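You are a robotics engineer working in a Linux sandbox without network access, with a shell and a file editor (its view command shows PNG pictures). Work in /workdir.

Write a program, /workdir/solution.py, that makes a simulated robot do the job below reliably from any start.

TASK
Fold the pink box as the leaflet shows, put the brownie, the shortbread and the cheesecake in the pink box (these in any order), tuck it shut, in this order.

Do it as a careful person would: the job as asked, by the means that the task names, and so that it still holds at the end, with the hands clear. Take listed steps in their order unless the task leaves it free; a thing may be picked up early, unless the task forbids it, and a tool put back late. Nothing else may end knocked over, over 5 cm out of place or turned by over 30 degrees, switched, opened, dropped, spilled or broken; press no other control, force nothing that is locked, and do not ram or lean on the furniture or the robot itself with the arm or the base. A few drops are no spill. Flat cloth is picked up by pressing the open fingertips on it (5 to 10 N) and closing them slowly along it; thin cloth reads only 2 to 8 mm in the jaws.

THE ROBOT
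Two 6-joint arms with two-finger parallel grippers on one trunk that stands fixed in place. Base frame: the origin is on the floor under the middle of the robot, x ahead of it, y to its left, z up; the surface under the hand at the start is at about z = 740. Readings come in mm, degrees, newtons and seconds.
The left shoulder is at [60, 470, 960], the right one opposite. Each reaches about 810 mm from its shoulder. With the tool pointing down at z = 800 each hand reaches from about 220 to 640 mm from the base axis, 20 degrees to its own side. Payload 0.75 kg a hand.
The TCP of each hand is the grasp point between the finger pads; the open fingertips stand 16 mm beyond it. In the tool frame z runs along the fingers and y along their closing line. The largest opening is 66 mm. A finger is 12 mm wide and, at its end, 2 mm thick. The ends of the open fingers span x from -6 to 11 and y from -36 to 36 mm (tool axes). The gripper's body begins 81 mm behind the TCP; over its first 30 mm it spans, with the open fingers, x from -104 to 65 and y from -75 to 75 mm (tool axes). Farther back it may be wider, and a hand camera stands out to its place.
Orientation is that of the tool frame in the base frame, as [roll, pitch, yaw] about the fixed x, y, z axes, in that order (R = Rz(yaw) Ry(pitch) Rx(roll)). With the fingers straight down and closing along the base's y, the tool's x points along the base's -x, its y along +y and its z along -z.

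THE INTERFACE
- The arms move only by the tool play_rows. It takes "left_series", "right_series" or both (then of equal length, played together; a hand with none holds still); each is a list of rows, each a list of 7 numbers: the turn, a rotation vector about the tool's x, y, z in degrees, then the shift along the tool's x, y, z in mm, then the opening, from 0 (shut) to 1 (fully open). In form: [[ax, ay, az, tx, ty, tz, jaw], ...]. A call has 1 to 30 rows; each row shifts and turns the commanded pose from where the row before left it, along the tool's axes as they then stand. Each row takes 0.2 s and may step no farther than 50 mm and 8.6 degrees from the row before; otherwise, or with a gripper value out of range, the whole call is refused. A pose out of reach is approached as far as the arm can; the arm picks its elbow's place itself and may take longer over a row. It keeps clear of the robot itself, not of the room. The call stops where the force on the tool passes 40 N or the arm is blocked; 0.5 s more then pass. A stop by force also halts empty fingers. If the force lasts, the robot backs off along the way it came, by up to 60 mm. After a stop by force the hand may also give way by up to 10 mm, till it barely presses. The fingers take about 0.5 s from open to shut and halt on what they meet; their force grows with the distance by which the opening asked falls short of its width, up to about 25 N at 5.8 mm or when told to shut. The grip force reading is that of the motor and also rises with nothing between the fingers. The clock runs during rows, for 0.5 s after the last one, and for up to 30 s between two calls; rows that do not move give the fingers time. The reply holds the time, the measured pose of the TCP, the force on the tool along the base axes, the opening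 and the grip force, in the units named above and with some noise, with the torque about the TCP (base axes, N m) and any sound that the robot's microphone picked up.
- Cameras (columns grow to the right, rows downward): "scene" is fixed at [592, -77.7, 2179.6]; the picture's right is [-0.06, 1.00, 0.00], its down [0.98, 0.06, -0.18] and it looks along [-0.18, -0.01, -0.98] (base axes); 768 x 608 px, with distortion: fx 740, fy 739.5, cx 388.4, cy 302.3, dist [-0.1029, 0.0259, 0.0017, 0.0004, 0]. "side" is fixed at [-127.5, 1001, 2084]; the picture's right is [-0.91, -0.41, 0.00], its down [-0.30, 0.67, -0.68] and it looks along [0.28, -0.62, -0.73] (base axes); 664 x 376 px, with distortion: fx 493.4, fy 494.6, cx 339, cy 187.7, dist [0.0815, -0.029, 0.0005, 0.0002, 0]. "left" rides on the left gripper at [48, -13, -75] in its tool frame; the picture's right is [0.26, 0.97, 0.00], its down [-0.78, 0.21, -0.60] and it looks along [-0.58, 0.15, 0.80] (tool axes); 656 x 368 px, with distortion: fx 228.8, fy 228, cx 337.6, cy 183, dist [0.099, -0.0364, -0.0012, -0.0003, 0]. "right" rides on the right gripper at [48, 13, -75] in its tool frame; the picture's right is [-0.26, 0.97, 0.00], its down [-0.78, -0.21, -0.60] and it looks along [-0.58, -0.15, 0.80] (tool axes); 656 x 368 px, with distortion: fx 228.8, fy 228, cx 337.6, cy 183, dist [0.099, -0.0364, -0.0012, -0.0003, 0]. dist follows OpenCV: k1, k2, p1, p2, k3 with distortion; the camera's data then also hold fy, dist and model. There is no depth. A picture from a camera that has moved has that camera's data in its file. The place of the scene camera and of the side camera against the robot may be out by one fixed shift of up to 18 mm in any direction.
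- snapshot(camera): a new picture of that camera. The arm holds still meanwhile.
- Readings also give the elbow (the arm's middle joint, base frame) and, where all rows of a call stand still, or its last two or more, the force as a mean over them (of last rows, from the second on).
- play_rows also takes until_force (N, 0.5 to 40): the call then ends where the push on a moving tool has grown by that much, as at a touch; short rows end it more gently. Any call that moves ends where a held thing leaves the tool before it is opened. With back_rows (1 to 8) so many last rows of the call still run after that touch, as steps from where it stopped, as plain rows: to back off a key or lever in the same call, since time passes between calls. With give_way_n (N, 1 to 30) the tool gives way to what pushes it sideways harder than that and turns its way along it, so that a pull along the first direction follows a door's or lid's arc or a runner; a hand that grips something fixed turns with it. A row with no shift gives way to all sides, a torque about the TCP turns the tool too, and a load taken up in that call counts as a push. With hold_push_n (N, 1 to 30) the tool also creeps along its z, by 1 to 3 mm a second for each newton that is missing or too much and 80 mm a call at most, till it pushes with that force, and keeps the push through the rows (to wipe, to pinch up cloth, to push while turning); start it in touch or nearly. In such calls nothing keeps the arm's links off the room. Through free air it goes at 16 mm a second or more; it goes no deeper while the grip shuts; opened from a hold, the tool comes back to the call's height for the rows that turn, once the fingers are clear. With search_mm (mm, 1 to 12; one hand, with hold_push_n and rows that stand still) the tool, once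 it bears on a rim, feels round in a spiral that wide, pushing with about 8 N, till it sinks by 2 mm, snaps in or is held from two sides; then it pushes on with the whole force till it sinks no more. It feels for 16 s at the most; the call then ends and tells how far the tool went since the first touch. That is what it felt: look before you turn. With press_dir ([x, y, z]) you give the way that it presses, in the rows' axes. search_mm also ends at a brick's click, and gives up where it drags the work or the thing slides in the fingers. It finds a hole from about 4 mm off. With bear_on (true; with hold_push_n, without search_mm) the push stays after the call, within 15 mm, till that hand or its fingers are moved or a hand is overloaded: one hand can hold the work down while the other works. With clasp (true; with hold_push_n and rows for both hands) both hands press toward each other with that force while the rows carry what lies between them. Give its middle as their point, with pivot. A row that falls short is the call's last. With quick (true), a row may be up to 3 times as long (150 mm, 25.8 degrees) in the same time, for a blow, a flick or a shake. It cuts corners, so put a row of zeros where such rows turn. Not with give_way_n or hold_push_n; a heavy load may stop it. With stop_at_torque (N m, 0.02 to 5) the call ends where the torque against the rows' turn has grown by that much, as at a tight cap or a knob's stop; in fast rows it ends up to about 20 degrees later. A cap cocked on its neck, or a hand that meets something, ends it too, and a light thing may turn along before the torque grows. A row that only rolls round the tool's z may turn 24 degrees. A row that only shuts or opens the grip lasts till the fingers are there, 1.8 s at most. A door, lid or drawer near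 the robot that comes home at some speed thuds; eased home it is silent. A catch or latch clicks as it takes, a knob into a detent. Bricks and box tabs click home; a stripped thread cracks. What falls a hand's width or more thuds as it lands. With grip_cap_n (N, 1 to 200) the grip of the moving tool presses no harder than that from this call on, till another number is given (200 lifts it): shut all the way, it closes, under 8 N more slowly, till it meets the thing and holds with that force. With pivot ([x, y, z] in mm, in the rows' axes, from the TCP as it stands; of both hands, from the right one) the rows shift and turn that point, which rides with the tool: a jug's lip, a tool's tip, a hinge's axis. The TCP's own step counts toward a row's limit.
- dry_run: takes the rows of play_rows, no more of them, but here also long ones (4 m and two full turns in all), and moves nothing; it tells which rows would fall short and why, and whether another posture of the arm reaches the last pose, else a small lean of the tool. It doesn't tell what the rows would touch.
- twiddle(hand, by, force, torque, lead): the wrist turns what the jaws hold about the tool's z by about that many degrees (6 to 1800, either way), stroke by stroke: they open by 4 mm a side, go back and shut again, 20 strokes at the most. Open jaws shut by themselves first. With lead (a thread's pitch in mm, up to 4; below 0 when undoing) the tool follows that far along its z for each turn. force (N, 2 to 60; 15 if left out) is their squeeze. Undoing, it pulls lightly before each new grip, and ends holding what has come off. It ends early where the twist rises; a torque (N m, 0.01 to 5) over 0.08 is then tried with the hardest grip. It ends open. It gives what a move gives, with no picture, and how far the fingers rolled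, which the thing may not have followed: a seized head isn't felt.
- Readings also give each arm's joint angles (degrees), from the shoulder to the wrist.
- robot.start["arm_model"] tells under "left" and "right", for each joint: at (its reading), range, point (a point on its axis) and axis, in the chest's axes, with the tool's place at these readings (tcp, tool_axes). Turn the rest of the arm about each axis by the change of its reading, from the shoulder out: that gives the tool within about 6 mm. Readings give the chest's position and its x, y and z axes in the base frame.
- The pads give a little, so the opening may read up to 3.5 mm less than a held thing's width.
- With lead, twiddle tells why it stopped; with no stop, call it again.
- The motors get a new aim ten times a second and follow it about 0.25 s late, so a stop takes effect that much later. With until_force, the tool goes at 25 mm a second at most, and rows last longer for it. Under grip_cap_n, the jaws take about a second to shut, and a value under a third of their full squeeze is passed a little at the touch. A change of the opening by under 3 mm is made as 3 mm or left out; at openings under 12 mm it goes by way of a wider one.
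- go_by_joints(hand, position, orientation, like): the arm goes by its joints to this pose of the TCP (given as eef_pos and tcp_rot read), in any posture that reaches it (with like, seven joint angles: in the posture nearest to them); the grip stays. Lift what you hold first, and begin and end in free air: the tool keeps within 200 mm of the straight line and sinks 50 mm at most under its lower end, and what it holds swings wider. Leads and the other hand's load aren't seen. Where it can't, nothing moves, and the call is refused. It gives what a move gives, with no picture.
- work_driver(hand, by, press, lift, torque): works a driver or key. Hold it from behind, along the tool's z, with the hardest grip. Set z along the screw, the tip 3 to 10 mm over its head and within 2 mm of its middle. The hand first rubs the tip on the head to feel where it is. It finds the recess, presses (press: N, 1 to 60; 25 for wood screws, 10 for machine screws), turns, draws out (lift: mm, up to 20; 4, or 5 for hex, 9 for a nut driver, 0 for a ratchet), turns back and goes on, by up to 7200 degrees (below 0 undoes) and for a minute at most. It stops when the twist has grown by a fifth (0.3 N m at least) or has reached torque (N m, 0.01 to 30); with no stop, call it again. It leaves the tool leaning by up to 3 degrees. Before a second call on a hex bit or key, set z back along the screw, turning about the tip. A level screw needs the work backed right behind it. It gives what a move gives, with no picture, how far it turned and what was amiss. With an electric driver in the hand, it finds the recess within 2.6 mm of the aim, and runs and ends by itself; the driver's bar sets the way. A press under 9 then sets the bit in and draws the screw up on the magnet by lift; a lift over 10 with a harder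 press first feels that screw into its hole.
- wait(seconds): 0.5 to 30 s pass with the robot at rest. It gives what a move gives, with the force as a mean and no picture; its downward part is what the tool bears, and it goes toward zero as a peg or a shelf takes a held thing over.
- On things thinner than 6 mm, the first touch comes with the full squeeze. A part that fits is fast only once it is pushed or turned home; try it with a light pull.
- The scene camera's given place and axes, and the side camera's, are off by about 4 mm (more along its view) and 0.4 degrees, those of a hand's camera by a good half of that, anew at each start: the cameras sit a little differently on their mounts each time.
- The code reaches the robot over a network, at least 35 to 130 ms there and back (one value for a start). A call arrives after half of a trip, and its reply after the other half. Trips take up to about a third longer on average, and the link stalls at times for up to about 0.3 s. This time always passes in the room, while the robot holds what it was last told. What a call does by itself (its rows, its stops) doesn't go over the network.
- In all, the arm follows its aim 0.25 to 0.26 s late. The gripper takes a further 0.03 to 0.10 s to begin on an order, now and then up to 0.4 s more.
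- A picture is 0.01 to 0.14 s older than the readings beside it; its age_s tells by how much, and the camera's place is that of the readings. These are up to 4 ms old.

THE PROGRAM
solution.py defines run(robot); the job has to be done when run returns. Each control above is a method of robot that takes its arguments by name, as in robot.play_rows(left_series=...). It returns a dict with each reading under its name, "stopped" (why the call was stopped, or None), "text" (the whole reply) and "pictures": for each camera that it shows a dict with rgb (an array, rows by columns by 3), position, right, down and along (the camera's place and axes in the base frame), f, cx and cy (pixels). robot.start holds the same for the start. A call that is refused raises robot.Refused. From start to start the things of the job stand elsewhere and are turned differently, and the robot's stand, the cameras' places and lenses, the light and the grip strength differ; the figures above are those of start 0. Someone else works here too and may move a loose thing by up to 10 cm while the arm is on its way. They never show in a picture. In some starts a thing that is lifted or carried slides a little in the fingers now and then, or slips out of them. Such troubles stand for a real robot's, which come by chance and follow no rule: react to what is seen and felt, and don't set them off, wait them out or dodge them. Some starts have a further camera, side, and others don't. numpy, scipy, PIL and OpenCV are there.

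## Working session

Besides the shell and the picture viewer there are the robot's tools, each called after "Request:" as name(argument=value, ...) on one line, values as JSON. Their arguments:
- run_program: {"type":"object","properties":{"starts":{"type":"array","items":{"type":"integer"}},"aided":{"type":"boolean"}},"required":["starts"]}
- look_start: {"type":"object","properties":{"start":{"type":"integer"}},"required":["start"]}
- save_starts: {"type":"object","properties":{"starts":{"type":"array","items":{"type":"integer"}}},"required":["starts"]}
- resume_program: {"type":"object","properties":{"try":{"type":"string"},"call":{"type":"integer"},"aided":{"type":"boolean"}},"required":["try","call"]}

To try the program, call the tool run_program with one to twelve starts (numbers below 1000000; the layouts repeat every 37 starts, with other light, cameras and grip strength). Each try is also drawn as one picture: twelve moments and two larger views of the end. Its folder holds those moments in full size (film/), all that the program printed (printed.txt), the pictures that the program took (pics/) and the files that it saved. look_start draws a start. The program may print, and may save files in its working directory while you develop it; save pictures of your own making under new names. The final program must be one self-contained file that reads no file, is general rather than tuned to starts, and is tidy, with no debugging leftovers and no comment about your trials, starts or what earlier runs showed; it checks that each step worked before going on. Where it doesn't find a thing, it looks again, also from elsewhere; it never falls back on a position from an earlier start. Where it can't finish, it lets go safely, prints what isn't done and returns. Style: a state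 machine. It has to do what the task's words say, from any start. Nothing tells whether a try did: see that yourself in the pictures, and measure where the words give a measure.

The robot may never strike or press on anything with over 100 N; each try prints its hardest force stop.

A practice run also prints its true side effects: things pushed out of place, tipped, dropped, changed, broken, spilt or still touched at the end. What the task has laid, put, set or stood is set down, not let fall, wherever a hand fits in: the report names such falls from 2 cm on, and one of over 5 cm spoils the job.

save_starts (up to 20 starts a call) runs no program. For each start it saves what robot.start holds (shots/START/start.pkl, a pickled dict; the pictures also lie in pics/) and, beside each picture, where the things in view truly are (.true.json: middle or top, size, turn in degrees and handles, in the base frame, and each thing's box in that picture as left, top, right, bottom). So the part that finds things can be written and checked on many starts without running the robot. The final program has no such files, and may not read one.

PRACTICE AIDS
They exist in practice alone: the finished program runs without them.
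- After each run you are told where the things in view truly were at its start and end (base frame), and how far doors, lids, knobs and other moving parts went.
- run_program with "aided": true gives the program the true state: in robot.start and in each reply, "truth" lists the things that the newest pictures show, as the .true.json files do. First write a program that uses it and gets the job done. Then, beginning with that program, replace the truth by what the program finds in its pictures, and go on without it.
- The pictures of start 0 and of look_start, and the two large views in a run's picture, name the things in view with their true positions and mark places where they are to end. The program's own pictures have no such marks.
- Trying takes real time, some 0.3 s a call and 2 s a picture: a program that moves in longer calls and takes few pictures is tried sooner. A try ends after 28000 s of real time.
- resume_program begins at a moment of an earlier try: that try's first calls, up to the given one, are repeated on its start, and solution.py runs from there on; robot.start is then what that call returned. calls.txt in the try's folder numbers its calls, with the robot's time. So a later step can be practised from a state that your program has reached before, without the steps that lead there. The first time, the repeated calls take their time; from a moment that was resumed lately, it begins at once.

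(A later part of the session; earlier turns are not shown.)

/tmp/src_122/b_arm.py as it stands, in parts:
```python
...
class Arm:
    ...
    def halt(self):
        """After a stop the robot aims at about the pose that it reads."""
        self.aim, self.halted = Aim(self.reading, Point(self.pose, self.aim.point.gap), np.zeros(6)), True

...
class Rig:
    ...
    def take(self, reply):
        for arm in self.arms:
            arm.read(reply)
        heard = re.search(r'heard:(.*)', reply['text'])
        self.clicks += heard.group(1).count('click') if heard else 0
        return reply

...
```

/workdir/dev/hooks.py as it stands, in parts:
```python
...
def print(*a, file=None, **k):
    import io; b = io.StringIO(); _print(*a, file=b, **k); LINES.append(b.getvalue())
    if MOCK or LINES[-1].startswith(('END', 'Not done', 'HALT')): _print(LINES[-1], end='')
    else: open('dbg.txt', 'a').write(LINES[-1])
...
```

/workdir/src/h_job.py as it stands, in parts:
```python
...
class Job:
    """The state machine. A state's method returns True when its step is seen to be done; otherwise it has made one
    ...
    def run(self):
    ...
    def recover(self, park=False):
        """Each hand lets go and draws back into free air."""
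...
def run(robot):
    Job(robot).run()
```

Request:
run_program(starts=[715,238,246,724,725,726], aided=true)

```text
start 715: the program ran to its end; ended at 2725 s after 1071 calls; force stops 0; side effects: none; picture: runs/127_start715/film.png
truly, at the start (base frame, mm): pink box middle [339.0, -192.0, 741.0], turned -179.0 degrees; brownie middle [465.0, 46.0, 751.0], turned -111.0 degrees; pink box inside top [339.0, -194.0, 743.0], turned -179.0 degrees; shortbread middle [286.0, 167.0, 749.0], turned 174.0 degrees; cheesecake middle [300.0, 61.0, 751.0], turned 176.0 degrees; pink box inner wall middle [336.0, -13.0, 741.0], turned to 0.0 degrees (shut 90.0, open 0.0); pink box wall top middle [337.0, -41.0, 741.0], turned to -0.0 degrees (shut 90.0, open 0.0); pink box front wall middle [337.0, -70.0, 741.0], turned to -0.0 degrees (shut 90.0, open 0.0); pink box left front ear middle [454.0, -68.0, 741.0], turned to -0.0 degrees (shut 90.0, open 0.0); pink box right side middle [222.0, -194.0, 741.0], turned to 0.0 degrees (shut 90.0, open 0.0); pink box right front ear middle [220.0, -72.0, 741.0], turned to -0.0 degrees (shut 90.0, open 0.0); pink box left side middle [456.0, -190.0, 741.0], turned to 0.0 degrees (shut 90.0, open 0.0); pink box back wall middle [341.0, -315.0, 741.0], turned to -0.0 degrees (shut 90.0, open 0.0); pink box right back ear middle [224.0, -316.0, 741.0], turned to 0.0 degrees (shut 90.0, open 0.0); pink box left back ear middle [458.0, -312.0, 741.0], turned to 0.0 degrees (shut 90.0, open 0.0); pink box lid middle [343.0, -432.0, 741.0], turned to 0.0 degrees (shut 90.0, open 0.0)
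truly, at the end (base frame, mm): pink box middle [367.0, 21.0, 741.0], turned 177.0 degrees; brownie middle [358.0, -8.0, 754.0], turned -93.0 degrees; pink box inside top [367.0, 19.0, 743.0], turned 177.0 degrees; shortbread middle [331.0, 59.0, 752.0], turned -4.0 degrees; cheesecake middle [406.0, 54.0, 754.0], turned -3.0 degrees; brass vane wheel middle [624.0, 680.0, 805.0], turned -90.0 degrees; pink box wall top middle [372.0, 115.0, 793.0], turned to 89.6 degrees (shut 90.0, open 0.0); pink box right front ear middle [309.0, 117.0, 767.0], turned to 89.6 degrees (shut 90.0, open 0.0); pink box front wall middle [372.0, 118.0, 767.0], turned to 89.4 degrees (shut 90.0, open 0.0)
truly, parts that move: pink box inner wall turns from 90 (shut) to 0 (open) degrees: 0 at the start, -0.3 to 124.3 on the way, 89.6 at the end; pink box wall top turns from 90 (shut) to 0 (open) degrees: -0 at the start, -0 to 93.9 on the way, 89.6 at the end; pink box front wall turns from 90 (shut) to 0 (open) degrees: -0 at the start, -0.2 to 90.6 on the way, 89.4 at the end; pink box left front ear turns from 90 (shut) to 0 (open) degrees: -0 at the start, -5.2 to 136.4 on the way, 89.6 at the end; pink box right side turns from 90 (shut) to 0 (open) degrees: 0 at the start, 0 to 138.8 on the way, 89.4 at the end; pink box right front ear turns from 90 (shut) to 0 (open) degrees: -0 at the start, -6.3 to 140.6 on the way, 89.6 at the end; pink box left side turns from 90 (shut) to 0 (open) degrees: 0 at the start, 0 to 138.1 on the way, 89.4 at the end; pink box back wall turns from 90 (shut) to 0 (open) degrees: -0 at the start, -1.1 to 90.5 on the way, 87.5 at the end
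END None troubles 0 visits 1 1 4 1 4 4 3 2 2 2 4 3 2 6 3 5 3 2 3 3 2 2 3 2 calls 1071 sim 2725 real 1370 cpu 154

start 238: the program ran to its end; ended at 2828 s after 1174 calls; force stops 0; side effects: none; picture: runs/127_start238/film.png
truly, at the start (base frame, mm): pink box middle [363.0, -134.0, 741.0], turned 146.0 degrees; brownie middle [313.0, 125.0, 751.0], turned 6.0 degrees; pink box inside top [362.0, -135.0, 743.0], turned 146.0 degrees; shortbread middle [378.0, 209.0, 749.0], turned -156.0 degrees; cheesecake middle [615.0, 99.0, 751.0], turned 53.0 degrees; pink box right side middle [266.0, -68.0, 741.0], turned to 0.0 degrees (shut 90.0, open 0.0); pink box front wall middle [431.0, -32.0, 741.0], turned to -0.0 degrees (shut 90.0, open 0.0); pink box back wall middle [294.0, -235.0, 741.0], turned to -0.0 degrees (shut 90.0, open 0.0); pink box right front ear middle [334.0, 33.0, 741.0], turned to -0.0 degrees (shut 90.0, open 0.0); pink box wall top middle [447.0, -8.0, 741.0], turned to -0.0 degrees (shut 90.0, open 0.0); pink box right back ear middle [198.0, -169.0, 741.0], turned to 0.0 degrees (shut 90.0, open 0.0); pink box left side middle [460.0, -199.0, 741.0], turned to 0.0 degrees (shut 90.0, open 0.0); pink box inner wall middle [463.0, 15.0, 741.0], turned to -0.0 degrees (shut 90.0, open 0.0); pink box left front ear middle [528.0, -98.0, 741.0], turned to -0.0 degrees (shut 90.0, open 0.0); pink box left back ear middle [392.0, -300.0, 741.0], turned to 0.0 degrees (shut 90.0, open 0.0); pink box lid middle [229.0, -332.0, 741.0], turned to -0.0 degrees (shut 90.0, open 0.0)
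truly, at the end (base frame, mm): pink box middle [369.0, 21.0, 741.0], turned 178.0 degrees; brownie middle [361.0, -9.0, 754.0], turned 88.0 degrees; pink box inside top [369.0, 19.0, 743.0], turned 178.0 degrees; shortbread middle [331.0, 56.0, 752.0], turned -2.0 degrees; cheesecake middle [410.0, 54.0, 754.0], turned 178.0 degrees; pink box wall top middle [372.0, 114.0, 793.0], turned to 90.2 degrees (shut 90.0, open 0.0); brass vane wheel middle [624.0, 680.0, 805.0], turned -90.0 degrees; pink box front wall middle [372.0, 117.0, 767.0], turned to 89.4 degrees (shut 90.0, open 0.0)
truly, parts that move: pink box right side turns from 90 (shut) to 0 (open) degrees: 0 at the start, 0 to 137.5 on the way, 89.2 at the end; pink box front wall turns from 90 (shut) to 0 (open) degrees: -0 at the start, -0.8 to 90.5 on the way, 89.4 at the end; pink box back wall turns from 90 (shut) to 0 (open) degrees: -0 at the start, -0.9 to 90.5 on the way, 87.5 at the end; pink box right front ear turns from 90 (shut) to 0 (open) degrees: -0 at the start, -4.3 to 139.5 on the way, 89.6 at the end; pink box wall top turns from 90 (shut) to 0 (open) degrees: -0 at the start, -1.4 to 93.9 on the way, 90.2 at the end; pink box right back ear turns from 90 (shut) to 0 (open) degrees: 0 at the start, -4.5 to 150.8 on the way, 89.4 at the end; pink box left side turns from 90 (shut) to 0 (open) degrees: 0 at the start, 0 to 137.3 on the way, 89.7 at the end; pink box inner wall turns from 90 (shut) to 0 (open) degrees: -0 at the start, -0 to 123.8 on the way, 89 at the end
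END None troubles 0 visits 1 1 4 5 4 4 3 2 2 2 5 3 2 6 3 5 3 2 3 3 2 2 3 2 calls 1174 sim 2828 real 1430 cpu 154

start 246: the program ran to its end; ended at 3207 s after 1328 calls; force stops 0; side effects: none; picture: runs/127_start246/film.png
truly, at the start (base frame, mm): pink box middle [457.0, -237.0, 741.0], turned -144.0 degrees; brownie middle [321.0, 41.0, 751.0], turned 72.0 degrees; pink box inside top [458.0, -239.0, 743.0], turned -144.0 degrees; shortbread middle [521.0, 11.0, 749.0], turned 103.0 degrees; cheesecake middle [510.0, 158.0, 751.0], turned -140.0 degrees; pink box inner wall middle [350.0, -93.0, 741.0], turned to 0.0 degrees (shut 90.0, open 0.0); pink box wall top middle [367.0, -116.0, 741.0], turned to -0.0 degrees (shut 90.0, open 0.0); pink box left front ear middle [478.0, -69.0, 741.0], turned to -0.0 degrees (shut 90.0, open 0.0); pink box front wall middle [384.0, -139.0, 741.0], turned to -0.0 degrees (shut 90.0, open 0.0); pink box right side middle [362.0, -307.0, 741.0], turned to 0.0 degrees (shut 90.0, open 0.0); pink box right front ear middle [290.0, -208.0, 741.0], turned to -0.0 degrees (shut 90.0, open 0.0); pink box right back ear middle [435.0, -405.0, 741.0], turned to 0.0 degrees (shut 90.0, open 0.0); pink box back wall middle [529.0, -336.0, 741.0], turned to -0.0 degrees (shut 90.0, open 0.0); pink box left side middle [551.0, -168.0, 741.0], turned to 0.0 degrees (shut 90.0, open 0.0); pink box right lid wing middle [514.0, -496.0, 741.0], turned to 0.0 degrees (shut 90.0, open 0.0); pink box left back ear middle [623.0, -266.0, 741.0], turned to 0.0 degrees (shut 90.0, open 0.0)
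truly, at the end (base frame, mm): pink box middle [368.0, 15.0, 741.0], turned 179.0 degrees; brownie middle [362.0, -16.0, 754.0], turned 178.0 degrees; pink box inside top [368.0, 13.0, 743.0], turned 179.0 degrees; shortbread middle [331.0, 49.0, 752.0], turned 178.0 degrees; cheesecake middle [407.0, 48.0, 754.0], turned -2.0 degrees; brass vane wheel middle [624.0, 580.0, 805.0], turned -90.0 degrees; steel bell bracket middle [509.0, 700.0, 779.0], turned -90.0 degrees; pink box wall top middle [369.0, 109.0, 792.0], turned to 90.7 degrees (shut 90.0, open 0.0); pink box right front ear middle [307.0, 110.0, 767.0], turned to 89.6 degrees (shut 90.0, open 0.0); chime parts board middle [586.0, 635.0, 786.0], turned -90.0 degrees; pink box front wall middle [369.0, 112.0, 767.0], turned to 89.4 degrees (shut 90.0, open 0.0)
truly, parts that move: pink box inner wall turns from 90 (shut) to 0 (open) degrees: 0 at the start, 0 to 125 on the way, 88.5 at the end; pink box wall top turns from 90 (shut) to 0 (open) degrees: -0 at the start, -0 to 93.8 on the way, 90.7 at the end; pink box left front ear turns from 90 (shut) to 0 (open) degrees: -0 at the start, -3.2 to 139.2 on the way, 89.6 at the end; pink box front wall turns from 90 (shut) to 0 (open) degrees: -0 at the start, -0.2 to 90.6 on the way, 89.4 at the end; pink box right side turns from 90 (shut) to 0 (open) degrees: 0 at the start, 0 to 137.9 on the way, 89.4 at the end; pink box right front ear turns from 90 (shut) to 0 (open) degrees: -0 at the start, -4.9 to 138 on the way, 89.6 at the end; pink box right back ear turns from 90 (shut) to 0 (open) degrees: 0 at the start, -5.1 to 154 on the way, 89.4 at the end; pink box back wall turns from 90 (shut) to 0 (open) degrees: -0 at the start, -0.8 to 90.5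 on the way, 87.1 at the end
END None troubles 2 visits 1 1 4 6 5 5 3 2 2 2 5 3 2 8 4 5 3 2 3 3 2 2 3 4 calls 1328 sim 3208 real 1525 cpu 176

start 724: the program ran to its end; ended at 2709 s after 1099 calls; force stops 0; side effects: none; picture: runs/127_start724/film.png
truly, at the start (base frame, mm): pink box middle [341.0, -211.0, 741.0], turned -174.0 degrees; brownie middle [301.0, 158.0, 751.0], turned -27.0 degrees; pink box inside top [341.0, -213.0, 743.0], turned -174.0 degrees; shortbread middle [457.0, 109.0, 749.0], turned -127.0 degrees; cheesecake middle [294.0, 50.0, 751.0], turned 129.0 degrees; pink box inner wall middle [323.0, -32.0, 741.0], turned to 0.0 degrees (shut 90.0, open 0.0); pink box wall top middle [326.0, -61.0, 741.0], turned to -0.0 degrees (shut 90.0, open 0.0); pink box front wall middle [329.0, -89.0, 741.0], turned to -0.0 degrees (shut 90.0, open 0.0); pink box left front ear middle [446.0, -78.0, 741.0], turned to -0.0 degrees (shut 90.0, open 0.0); pink box right front ear middle [213.0, -101.0, 741.0], turned to -0.0 degrees (shut 90.0, open 0.0); pink box left side middle [458.0, -199.0, 741.0], turned to 0.0 degrees (shut 90.0, open 0.0); pink box back wall middle [353.0, -333.0, 741.0], turned to -0.0 degrees (shut 90.0, open 0.0); pink box left back ear middle [470.0, -321.0, 741.0], turned to 0.0 degrees (shut 90.0, open 0.0); pink box right side middle [225.0, -223.0, 741.0], turned to 0.0 degrees (shut 90.0, open 0.0); pink box right back ear middle [237.0, -344.0, 741.0], turned to 0.0 degrees (shut 90.0, open 0.0); pink box lid middle [365.0, -449.0, 741.0], turned to 0.0 degrees (shut 90.0, open 0.0)
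truly, at the end (base frame, mm): pink box middle [369.0, 22.0, 741.0], turned 178.0 degrees; brownie middle [361.0, -9.0, 754.0], turned -2.0 degrees; pink box inside top [369.0, 20.0, 743.0], turned 178.0 degrees; shortbread middle [332.0, 57.0, 752.0], turned -2.0 degrees; cheesecake middle [409.0, 54.0, 754.0], turned 178.0 degrees; brass vane wheel middle [624.0, 630.0, 805.0], turned -90.0 degrees; steel bell bracket middle [509.0, 750.0, 779.0], turned -90.0 degrees; pink box wall top middle [372.0, 116.0, 793.0], turned to 89.5 degrees (shut 90.0, open 0.0); pink box front wall middle [372.0, 119.0, 767.0], turned to 89.4 degrees (shut 90.0, open 0.0)
truly, parts that move: pink box inner wall turns from 90 (shut) to 0 (open) degrees: 0 at the start, 0 to 125.1 on the way, 89.7 at the end; pink box wall top turns from 90 (shut) to 0 (open) degrees: -0 at the start, -0 to 94.1 on the way, 89.5 at the end; pink box front wall turns from 90 (shut) to 0 (open) degrees: -0 at the start, -0.2 to 90.6 on the way, 89.4 at the end; pink box left front ear turns from 90 (shut) to 0 (open) degrees: -0 at the start, -4.8 to 141.4 on the way, 89.6 at the end; pink box right front ear turns from 90 (shut) to 0 (open) degrees: -0 at the start, -4.9 to 139 on the way, 89.6 at the end; pink box left side turns from 90 (shut) to 0 (open) degrees: 0 at the start, 0 to 137.8 on the way, 89.3 at the end; pink box back wall turns from 90 (shut) to 0 (open) degrees: -0 at the start, -1 to 90.5 on the way, 87.6 at the end; pink box left back ear turns from 90 (shut) to 0 (open) degrees: 0 at the start, -4.9 to 151.9 on the way, 89.5 at the end
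END None troubles 0 visits 1 1 4 1 4 4 3 2 2 2 4 3 2 6 4 5 3 2 3 3 2 2 3 2 calls 1099 sim 2709 real 1363 cpu 158

start 725: the program ran to its end; ended at 2845 s after 1136 calls; force stops 0; side effects: none; picture: runs/127_start725/film.png
truly, at the start (base frame, mm): pink box middle [393.0, -294.0, 741.0], turned -176.0 degrees; brownie middle [288.0, -6.0, 751.0], turned -168.0 degrees; pink box inside top [393.0, -295.0, 743.0], turned -176.0 degrees; shortbread middle [388.0, 91.0, 749.0], turned 141.0 degrees; cheesecake middle [461.0, 10.0, 751.0], turned 18.0 degrees; pink box back wall middle [402.0, -415.0, 741.0], turned to -0.0 degrees (shut 90.0, open 0.0); pink box left side middle [510.0, -285.0, 741.0], turned to 0.0 degrees (shut 90.0, open 0.0); pink box right side middle [276.0, -303.0, 741.0], turned to 0.0 degrees (shut 90.0, open 0.0); pink box left back ear middle [519.0, -406.0, 741.0], turned to 0.0 degrees (shut 90.0, open 0.0); pink box right back ear middle [286.0, -424.0, 741.0], turned to 0.0 degrees (shut 90.0, open 0.0); pink box front wall middle [384.0, -172.0, 741.0], turned to -0.0 degrees (shut 90.0, open 0.0); pink box lid middle [411.0, -532.0, 741.0], turned to 0.0 degrees (shut 90.0, open 0.0); pink box wall top middle [381.0, -143.0, 741.0], turned to -0.0 degrees (shut 90.0, open 0.0); pink box left front ear middle [500.0, -162.0, 741.0], turned to -0.0 degrees (shut 90.0, open 0.0); pink box right front ear middle [267.0, -180.0, 741.0], turned to -0.0 degrees (shut 90.0, open 0.0); pink box left lid wing middle [518.0, -527.0, 741.0], turned to 0.0 degrees (shut 90.0, open 0.0)
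truly, at the end (base frame, mm): pink box middle [373.0, 20.0, 741.0], turned 177.0 degrees; brownie middle [366.0, -9.0, 754.0], turned -93.0 degrees; pink box inside top [373.0, 18.0, 743.0], turned 177.0 degrees; shortbread middle [335.0, 55.0, 752.0], turned 177.0 degrees; cheesecake middle [415.0, 51.0, 754.0], turned 177.0 degrees; pink box wall top middle [378.0, 114.0, 793.0], turned to 89.8 degrees (shut 90.0, open 0.0); pink box right front ear middle [315.0, 117.0, 767.0], turned to 89.6 degrees (shut 90.0, open 0.0); chime parts board middle [586.0, 685.0, 786.0], turned -90.0 degrees; pink box front wall middle [378.0, 117.0, 767.0], turned to 89.4 degrees (shut 90.0, open 0.0)
truly, parts that move: pink box back wall turns from 90 (shut) to 0 (open) degrees: -0 at the start, -0.8 to 90.3 on the way, 87.2 at the end; pink box left side turns from 90 (shut) to 0 (open) degrees: 0 at the start, 0 to 133.5 on the way, 89.4 at the end; pink box right side turns from 90 (shut) to 0 (open) degrees: 0 at the start, 0 to 137 on the way, 89.3 at the end; pink box left back ear turns from 90 (shut) to 0 (open) degrees: 0 at the start, -0.3 to 157.1 on the way, 89.4 at the end; pink box right back ear turns from 90 (shut) to 0 (open) degrees: 0 at the start, -3.6 to 151.6 on the way, 89.4 at the end; pink box front wall turns from 90 (shut) to 0 (open) degrees: -0 at the start, -0.2 to 91.9 on the way, 89.4 at the end; pink box lid turns from 90 (shut) to 0 (open) degrees: 0 at the start, -1.5 to 93 on the way, 93 at the end; pink box wall top turns from 90 (shut) to 0 (open) degrees: -0 at the start, -0 to 93.9 on the way, 89.8 at the end
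END None troubles 0 visits 1 1 4 1 6 4 3 2 2 2 4 3 2 6 3 5 3 2 3 3 2 2 3 3 calls 1136 sim 2844 real 1417 cpu 160

start 726: the program ran to its end; ended at 2776 s after 1104 calls; force stops 0; side effects: none; picture: runs/127_start726/film.png
truly, at the start (base frame, mm): pink box middle [396.0, -62.0, 741.0], turned 178.0 degrees; brownie middle [436.0, 206.0, 751.0], turned -148.0 degrees; pink box inside top [396.0, -64.0, 743.0], turned 178.0 degrees; shortbread middle [308.0, 267.0, 749.0], turned -5.0 degrees; cheesecake middle [529.0, 270.0, 751.0], turned 179.0 degrees; pink box inner wall middle [404.0, 117.0, 741.0], turned to 0.0 degrees (shut 90.0, open 0.0); pink box wall top middle [402.0, 89.0, 741.0], turned to -0.0 degrees (shut 90.0, open 0.0); pink box right side middle [279.0, -57.0, 741.0], turned to 0.0 degrees (shut 90.0, open 0.0); pink box front wall middle [401.0, 60.0, 741.0], turned to -0.0 degrees (shut 90.0, open 0.0); pink box right back ear middle [274.0, -179.0, 741.0], turned to 0.0 degrees (shut 90.0, open 0.0); pink box right front ear middle [284.0, 65.0, 741.0], turned to -0.0 degrees (shut 90.0, open 0.0); pink box left front ear middle [518.0, 55.0, 741.0], turned to -0.0 degrees (shut 90.0, open 0.0); pink box back wall middle [391.0, -184.0, 741.0], turned to -0.0 degrees (shut 90.0, open 0.0); pink box right lid wing middle [279.0, -300.0, 741.0], turned to 0.0 degrees (shut 90.0, open 0.0); pink box left side middle [513.0, -67.0, 741.0], turned to 0.0 degrees (shut 90.0, open 0.0); pink box lid middle [386.0, -301.0, 741.0], turned to 0.0 degrees (shut 90.0, open 0.0)
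truly, at the end (base frame, mm): pink box middle [368.0, 25.0, 741.0], turned 178.0 degrees; brownie middle [360.0, -5.0, 754.0], turned -92.0 degrees; pink box inside top [368.0, 23.0, 743.0], turned 178.0 degrees; shortbread middle [331.0, 62.0, 752.0], turned -1.0 degrees; cheesecake middle [407.0, 58.0, 754.0], turned 178.0 degrees; pink box wall top middle [371.0, 118.0, 793.0], turned to 89.1 degrees (shut 90.0, open 0.0); pink box right front ear middle [308.0, 120.0, 767.0], turned to 89.6 degrees (shut 90.0, open 0.0); pink box front wall middle [371.0, 122.0, 767.0], turned to 89.4 degrees (shut 90.0, open 0.0)
truly, parts that move: pink box inner wall turns from 90 (shut) to 0 (open) degrees: 0 at the start, -0.5 to 126.8 on the way, 90.1 at the end; pink box wall top turns from 90 (shut) to 0 (open) degrees: -0 at the start, -1.3 to 92.2 on the way, 89.1 at the end; pink box right side turns from 90 (shut) to 0 (open) degrees: 0 at the start, 0 to 138.5 on the way, 89.3 at the end; pink box front wall turns from 90 (shut) to 0 (open) degrees: -0 at the start, -1.3 to 90.5 on the way, 89.4 at the end; pink box right back ear turns from 90 (shut) to 0 (open) degrees: 0 at the start, -6 to 150.5 on the way, 89.4 at the end; pink box right front ear turns from 90 (shut) to 0 (open) degrees: -0 at the start, -5.9 to 140 on the way, 89.6 at the end; pink box left front ear turns from 90 (shut) to 0 (open) degrees: -0 at the start, -4 to 139.6 on the way, 89.6 at the end; pink box back wall turns from 90 (shut) to 0 (open) degrees: -0 at the start, -0.6 to 90.5 on the way, 86.8 at the end
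END None troubles 1 visits 1 1 1 1 5 4 3 2 2 2 6 3 2 6 3 6 3 2 3 3 2 3 3 2 calls 1104 sim 2776 real 1402 cpu 153
```

```bash
cd /workdir && for s in 715 238 246 724 725 726; do echo "== $s"; grep -n "Trouble\|width\|!!" runs/127_start$s/dbg.txt | grep -v "click" | cut -c1-170; done; grep -n -A14 "Done: put in the shortbread" runs/127_start715/dbg.txt | cut -c1-150; ls runs/127_start715/ck_9*.pkl; tail -32 runs/127_start246/dbg.txt | cut -c1-150
```

```text
== 715
8:    width 35.1 35.0
13:    width 34.4 34.4
18:    width 44.1 44.1
135:    width 36.5 36.4
143:    width 35.1 35.1
151:    width 44.2 44.2
== 238
8:    width 43.7 43.7
17:    width 36.1 36.1
144:    width 37.2 37.2
152:    width 33.8 33.8
160:    width 44.5 44.2
== 246
8:    width 36.2 36.0
13:    width 43.9 43.9
18:    width 34.0 34.0
104:Trouble (raise the far wing): the far wing slipped out of the pinch
107:Trouble (raise the far wing): the far wing slipped out of the pinch
161:    width 36.4 36.4
169:    width 34.9 34.7
177:    width 44.5 44.3
== 724
8:    width 36.0 36.0
13:    width 34.5 34.5
18:    width 44.2 44.2
138:    width 36.5 36.5
146:    width 34.5 34.5
154:    width 44.2 44.2
== 725
8:    width 34.6 34.6
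13:    width 43.6 43.6
18:    width 36.0 36.0
138:    width 36.6 36.6
146:    width 34.3 34.3
154:    width 43.9 43.6
== 726
131:    width 37.4 37.2
139:    width 34.2 34.2
147:Trouble (put in the brownie): the brownie is no longer there
152:    width 41.8 41.6
146:Done: put in the shortbread
147-    look 952 base [375.  21.  89.]  
148-    cake brownie [523.0, 207.0, 751.0] 0 err [-4.8  1.6  2. ]
149-  > 956 2457s move_cake left brownie 66.0 [365.  -9.  90.] margin 34
150-    sees 960 brownie True 1.43 true [ 4.8 -1.6  0. ]
151-    width 44.2 44.2
152-    look 973 base [375.  21.  89.]  
153-    cake brownie [366.0, -9.0, 754.0] 0 err [-3.   0.4  1. ]
154-Done: put in the brownie
155-    look 980 flap [375.  21.  89.] FL=61 
156-  > 980 2510s bend_lid margin 50
157-    look 1006 flap [376.  20.  89.] BW=52 LID=50 FL=61 fbe=88 
158-  > 1006 2587s tuck margin 43
159-    look 1051 flap [368.  21.  87.] BW=87 LID=92 FL=88 
160-Done: tuck the box shut
runs/127_start715/ck_904.pkl
runs/127_start715/ck_912.pkl
runs/127_start715/ck_938.pkl
runs/127_start715/ck_946.pkl
runs/127_start715/ck_967.pkl
runs/127_start715/ck_975.pkl
runs/127_start715/ck_999.pkl
    cake cheesecake [410.0, 46.0, 754.0] 0 err [-0.5  1.6  1. ]
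Done: put in the cheesecake
    look 1149 base [374.  19.  90.]  
    cake shortbread [524.0, 361.0, 749.0] 0 err [-4.3  3.6  1. ]
  > 1153 2800s move_cake left shortbread 56.0 [ 335.   52. -180.] margin 15
    sees 1158 shortbread True 1.45 true [ 4.3 -3.6 -0.5]
    width 34.9 34.7
    look 1176 base [374.  19.  90.]  
    cake shortbread [334.0, 45.0, 752.0] 0 err [0.6 0.1 1. ]
Done: put in the shortbread
    look 1184 base [374.  19.  90.]  
    cake brownie [341.0, 204.0, 751.0] 0 err [-2.3  0.6  0. ]
  > 1188 2889s move_cake left brownie 66.0 [366. -10.  90.] margin 35
    sees 1194 brownie True 1.68 true [ 2.3 -0.6  0. ]
    width 44.5 44.3
    look 1211 base [374.  19.  90.]  
    cake brownie [366.0, -18.0, 754.0] 0 err [0.6 0.5 1. ]
Done: put in the brownie
    look 1218 flap [374.  19.  90.] FL=62 
  > 1218 2945s bend_lid margin 49
    look 1241 flap [374.  18.  89.] BW=52 LID=50 FL=62 
  > 1241 3018s tuck margin 43
    look 1286 flap [370.  21.  89.] BW=87 LID=87 FL=91 
Done: tuck the box shut
    look 1292 flap [370.  21.  89.] FL=91 
  > 1292 3115s press_lid margin 38
    look 1305 flap [370.  21.  89.] LID=93 FL=86 ERR [2.  0.1 0.4] LID=-4 q0.98/204
  > 1305 3145s press_lid margin 38
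    look 1317 flap [370.  21.  89.] FL=86 ERR [2.2 0.1 0.4] LID=-4 q0.98/205
  > 1317 3174s press_lid margin 38
    look 1327 flap [370.  21.  89.] FL=86 ERR [1.9 0.3 0.4] LID=-4 q0.98/205
Done: press the lid level
```

```bash
cd /workdir && cat > dev/y1.py <<'E'
def experiment(job):
    job.rig.take(job.rig.robot._r.start)
    for arm in job.rig.arms:
        arm.halt()
    job.left.aim = job.left.aim._replace(point=job.left.aim.point._replace(gap=0.))
    print(job.state)
    job.recover()
    Job.run(job)
E
dev/build.sh "SEE=2; RESUME='127_start715/ck_946.pkl'" y1.py; sed -n 40,75p src/b_arm.py
```

```text
def off_hand(points, pose, gap):
    """Least distance of the points from the hand."""
    if not len(points):
        return np.inf
    p = apply(inv(pose), points)
    back, aside = -p[:, 2], abs(p[:, 1]) - gap / 2
    x0, x1, y0, y1 = (np.interp(back, FINGER[:, 0], column) for column in FINGER.T[1:])
    beyond = np.stack([np.maximum(x0 - p[:, 0], p[:, 0] - x1), np.maximum(y0 - aside, aside - y1),
                       np.maximum(-back, back - 90)], 1)
    fingers = norm(np.maximum(beyond, 0), axis=1) + np.minimum(beyond.max(1), 0)
    return min(fingers.min(), *(off_block(p, block).min() for block in BODY))


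class Arm:
    """One arm: its kinematics, its readings and what it was last told."""

    def __init__(self, name, start):
        self.name = name
        self.side = 1. if name == 'right' else -1.
        self.shoulder = np.array([60., -470 * self.side, 960.])
        self.offset = np.zeros(6)                   # true joint angles less the motors' readings
        self.bias = np.zeros(6)                     # how far the joints come to rest short of their aims
        self.gain = 1.                              # by which a downward push is asked for harder than it is meant
        self.halted = False
        self.read(start)
        self.given_mount = self.mount = inv(self.reading) @ camera_pose(start['pictures'][name])
        self.aim = Aim(self.reading, Point(self.pose, self.width), np.zeros(6))

    def read(self, reply):
        R = Rotation.from_euler('xyz', reply[self.name + '_tcp_rot'], degrees=True).as_matrix()
        self.reading = frame(reply[self.name + '_eef_pos'], R) @ frame(TIP * Z)
        q = self.ik(self.reading)
        self.q = np.delete(np.array(reply[self.name + '_joint angles'], float), 2) if q is None else q
        self.width, self.push = reply[self.name + '_grip_width'], reply[self.name + '_force'][2]
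```

Request:
resume_program(try="122_start715", call=927, aided=true)

```text
start 715: the program ran to its end; ended at 3002 s after 197 calls; force stops 0; side effects: brownie was let fall 5 cm into its place; picture: runs/128_start715/film.png
truly, at the start (base frame, mm): pink box middle [339.0, -192.0, 741.0], turned -179.0 degrees; brownie middle [465.0, 46.0, 751.0], turned -111.0 degrees; pink box inside top [339.0, -194.0, 743.0], turned -179.0 degrees; shortbread middle [286.0, 167.0, 749.0], turned 174.0 degrees; cheesecake middle [300.0, 61.0, 751.0], turned 176.0 degrees; pink box inner wall middle [336.0, -13.0, 741.0], turned to 0.0 degrees (shut 90.0, open 0.0); pink box wall top middle [337.0, -41.0, 741.0], turned to -0.0 degrees (shut 90.0, open 0.0); pink box front wall middle [337.0, -70.0, 741.0], turned to -0.0 degrees (shut 90.0, open 0.0); pink box left front ear middle [454.0, -68.0, 741.0], turned to -0.0 degrees (shut 90.0, open 0.0); pink box right side middle [222.0, -194.0, 741.0], turned to 0.0 degrees (shut 90.0, open 0.0); pink box right front ear middle [220.0, -72.0, 741.0], turned to -0.0 degrees (shut 90.0, open 0.0); pink box left side middle [456.0, -190.0, 741.0], turned to 0.0 degrees (shut 90.0, open 0.0); pink box back wall middle [341.0, -315.0, 741.0], turned to -0.0 degrees (shut 90.0, open 0.0); pink box right back ear middle [224.0, -316.0, 741.0], turned to 0.0 degrees (shut 90.0, open 0.0); pink box left back ear middle [458.0, -312.0, 741.0], turned to 0.0 degrees (shut 90.0, open 0.0); pink box lid middle [343.0, -432.0, 741.0], turned to 0.0 degrees (shut 90.0, open 0.0)
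truly, at the end (base frame, mm): pink box middle [270.0, -12.0, 741.0], turned -178.0 degrees; brownie middle [396.0, 50.0, 751.0], turned -35.0 degrees; pink box inside top [270.0, -14.0, 743.0], turned -178.0 degrees; shortbread middle [231.0, 17.0, 752.0], turned 2.0 degrees; cheesecake middle [307.0, 22.0, 754.0], turned 2.0 degrees; pink box left side middle [362.0, -10.0, 767.0], turned to 89.0 degrees (shut 90.0, open 0.0); pink box left front ear middle [330.0, 83.0, 768.0], turned to 89.6 degrees (shut 90.0, open 0.0); pink box wall top middle [267.0, 81.0, 793.0], turned to 86.8 degrees (shut 90.0, open 0.0); pink box inner wall middle [267.0, 77.0, 768.0], turned to 92.3 degrees (shut 90.0, open 0.0); pink box front wall middle [267.0, 85.0, 767.0], turned to 89.4 degrees (shut 90.0, open 0.0); pink box left back ear middle [336.0, -104.0, 767.0], turned to 88.5 degrees (shut 90.0, open 0.0); pink box lid flap middle [278.0, -316.0, 871.0], turned to 62.6 degrees (shut 90.0, open 0.0); pink box back wall middle [273.0, -131.0, 754.0], turned to 29.4 degrees (shut 90.0, open 0.0); pink box right side middle [178.0, -15.0, 767.0], turned to 90.4 degrees (shut 90.0, open 0.0); pink box left lid wing middle [361.0, -226.0, 828.0], turned to 94.0 degrees (shut 90.0, open 0.0); pink box right back ear middle [210.0, -108.0, 767.0], turned to 88.6 degrees (shut 90.0, open 0.0)
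truly, parts that move: pink box inner wall turns from 90 (shut) to 0 (open) degrees: 0 at the start, 0 to 92.3 on the way, 92.3 at the end; pink box wall top turns from 90 (shut) to 0 (open) degrees: -0 at the start, -0 to 86.9 on the way, 86.8 at the end; pink box front wall turns from 90 (shut) to 0 (open) degrees: -0 at the start, -0 to 89.5 on the way, 89.4 at the end; pink box left front ear turns from 90 (shut) to 0 (open) degrees: -0 at the start, -0 to 89.6 on the way, 89.6 at the end; pink box right side turns from 90 (shut) to 0 (open) degrees: 0 at the start, 0 to 90.4 on the way, 90.4 at the end; pink box right front ear turns from 90 (shut) to 0 (open) degrees: -0 at the start, -0 to -0 on the way, -0 at the end; pink box left side turns from 90 (shut) to 0 (open) degrees: 0 at the start, 0 to 91.5 on the way, 89 at the end; pink box back wall turns from 90 (shut) to 0 (open) degrees: -0 at the start, -0 to 32.8 on the way, 29.4 at the end
Not done: put in the brownie, tuck the box shut, press the lid level
END put in the brownie troubles 24 visits 1 1 4 1 4 4 3 2 2 2 4 3 2 6 3 5 3 2 3 3 2 24 calls 1143 sim 3002 real 258 cpu 100
```

```bash
cd /workdir && cat src/*.py > solution.py; cat runs/128_start715/dbg.txt | cut -c1-170
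```

```text
put in the brownie
    look 955 base [269. -21.  91.] FW=90 RIM=87 IW=92 BW=33 FL=63 FS=92 fw=94 ffe=90 fbe=89 NS=90 nw=91 nfe=90 nbe=89 
    cake brownie [387.0, 0.0, 751.0] 0 err [-1.8  0.6  1. ]
  > 963 2530s move_cake left brownie 66.0 [260. -53.  92.] margin 7
    sees 967 brownie True 0.99 true [ 1.8 -0.6  0. ]
    width 48.6 0.0
Trouble (put in the brownie): the brownie slipped out of the fingers
    look 988 base [274.  -9.  93.] BW=27 FS=89 ERR [-1.7  3.2  0.8] BW=6 q0.92/264
    cake brownie [400.0, 18.0, 751.0] 0 err [-2.8  0.6  0. ]
  > 994 2612s draw_cake left brownie [362.  67.  84.] margin 5
    sees 1000 brownie True 1.13 true [ 2.8 -0.6  0. ]
    look 1013 base [270. -12.  92.]  ERR [-1.8  3.   0.8] BW=4 q0.94/228
    cake brownie [396.0, 50.0, 751.0] 0 err [-1.8  0.6  1. ]
Trouble (put in the brownie): the brownie cannot be taken
    look 1026 base [270. -12.  92.]  ERR [-1.8  1.7  0.8] BW=4 q0.92/235
    cake brownie [396.0, 50.0, 751.0] 0 err [-1.8 -0.4  1. ]
Trouble (put in the brownie): the brownie cannot be taken
    look 1037 base [270. -12.  92.]  ERR [-2.   2.8  0.8] BW=4 q0.94/230
    cake brownie [396.0, 50.0, 751.0] 0 err [-1.8 -0.4  1. ]
Trouble (put in the brownie): the brownie cannot be taken
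    look 1048 base [270. -12.  92.]  ERR [-1.8  2.8  0.7] BW=4 q0.95/230
    cake brownie [396.0, 50.0, 751.0] 0 err [-1.8 -0.4  1. ]
Trouble (put in the brownie): the brownie cannot be taken
    look 1059 base [270. -12.  92.]  ERR [-1.8  2.9  0.8] BW=4 q0.95/230
    cake brownie [396.0, 50.0, 751.0] 0 err [-1.8  0.6  1. ]
Trouble (put in the brownie): the brownie cannot be taken
    look 1070 base [270. -12.  92.]  ERR [-1.7  2.6  0.8] BW=4 q0.95/230
    cake brownie [396.0, 50.0, 751.0] 0 err [-1.8 -0.4  1. ]
Trouble (put in the brownie): the brownie cannot be taken
    look 1081 base [270. -12.  92.]  ERR [-1.9  3.1  0.8] BW=4 q0.95/228
    cake brownie [396.0, 50.0, 751.0] 0 err [-1.8 -0.4  1. ]
Trouble (put in the brownie): the brownie cannot be taken
    look 1092 base [270. -12.  92.]  ERR [-1.7  2.3  0.7] BW=4 q0.94/232
    cake brownie [396.0, 50.0, 751.0] 0 err [-1.8 -0.4  1. ]
Trouble (put in the brownie): the brownie cannot be taken
    look 1103 base [270. -12.  92.]  ERR [-1.8  2.   0.7] BW=4 q0.93/232
    cake brownie [396.0, 50.0, 751.0] 0 err [-1.8 -0.4  1. ]
Trouble (put in the brownie): the brownie cannot be taken
    look 1114 base [270. -12.  92.]  ERR [-1.7  2.7  0.8] BW=4 q0.94/232
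    cake brownie [396.0, 50.0, 751.0] 0 err [-1.8 -0.4  1. ]
Trouble (put in the brownie): the brownie cannot be taken
    look 1125 base [270. -12.  92.]  ERR [-1.7  2.8  0.8] BW=4 q0.95/232
    cake brownie [396.0, 50.0, 751.0] 0 err [-1.8 -0.4  1. ]
Trouble (put in the brownie): the brownie cannot be taken
    look 1136 base [270. -12.  92.]  ERR [-1.7  2.8  0.7] BW=4 q0.95/229
    cake brownie [396.0, 50.0, 751.0] 0 err [-1.8 -0.4  1. ]
Trouble (put in the brownie): the brownie cannot be taken
Trouble (put in the brownie): the left hand has no free way
Trouble (put in the brownie): the left hand has no free way
Trouble (put in the brownie): the left hand has no free way
Trouble (put in the brownie): the left hand has no free way
Trouble (put in the brownie): the left hand has no free way
Trouble (put in the brownie): the left hand has no free way
Trouble (put in the brownie): the left hand has no free way
Trouble (put in the brownie): the left hand has no free way
Trouble (put in the brownie): the left hand has no free way
Trouble (put in the brownie): the left hand has no free way
Trouble in drawing back: the left hand has no free way
```

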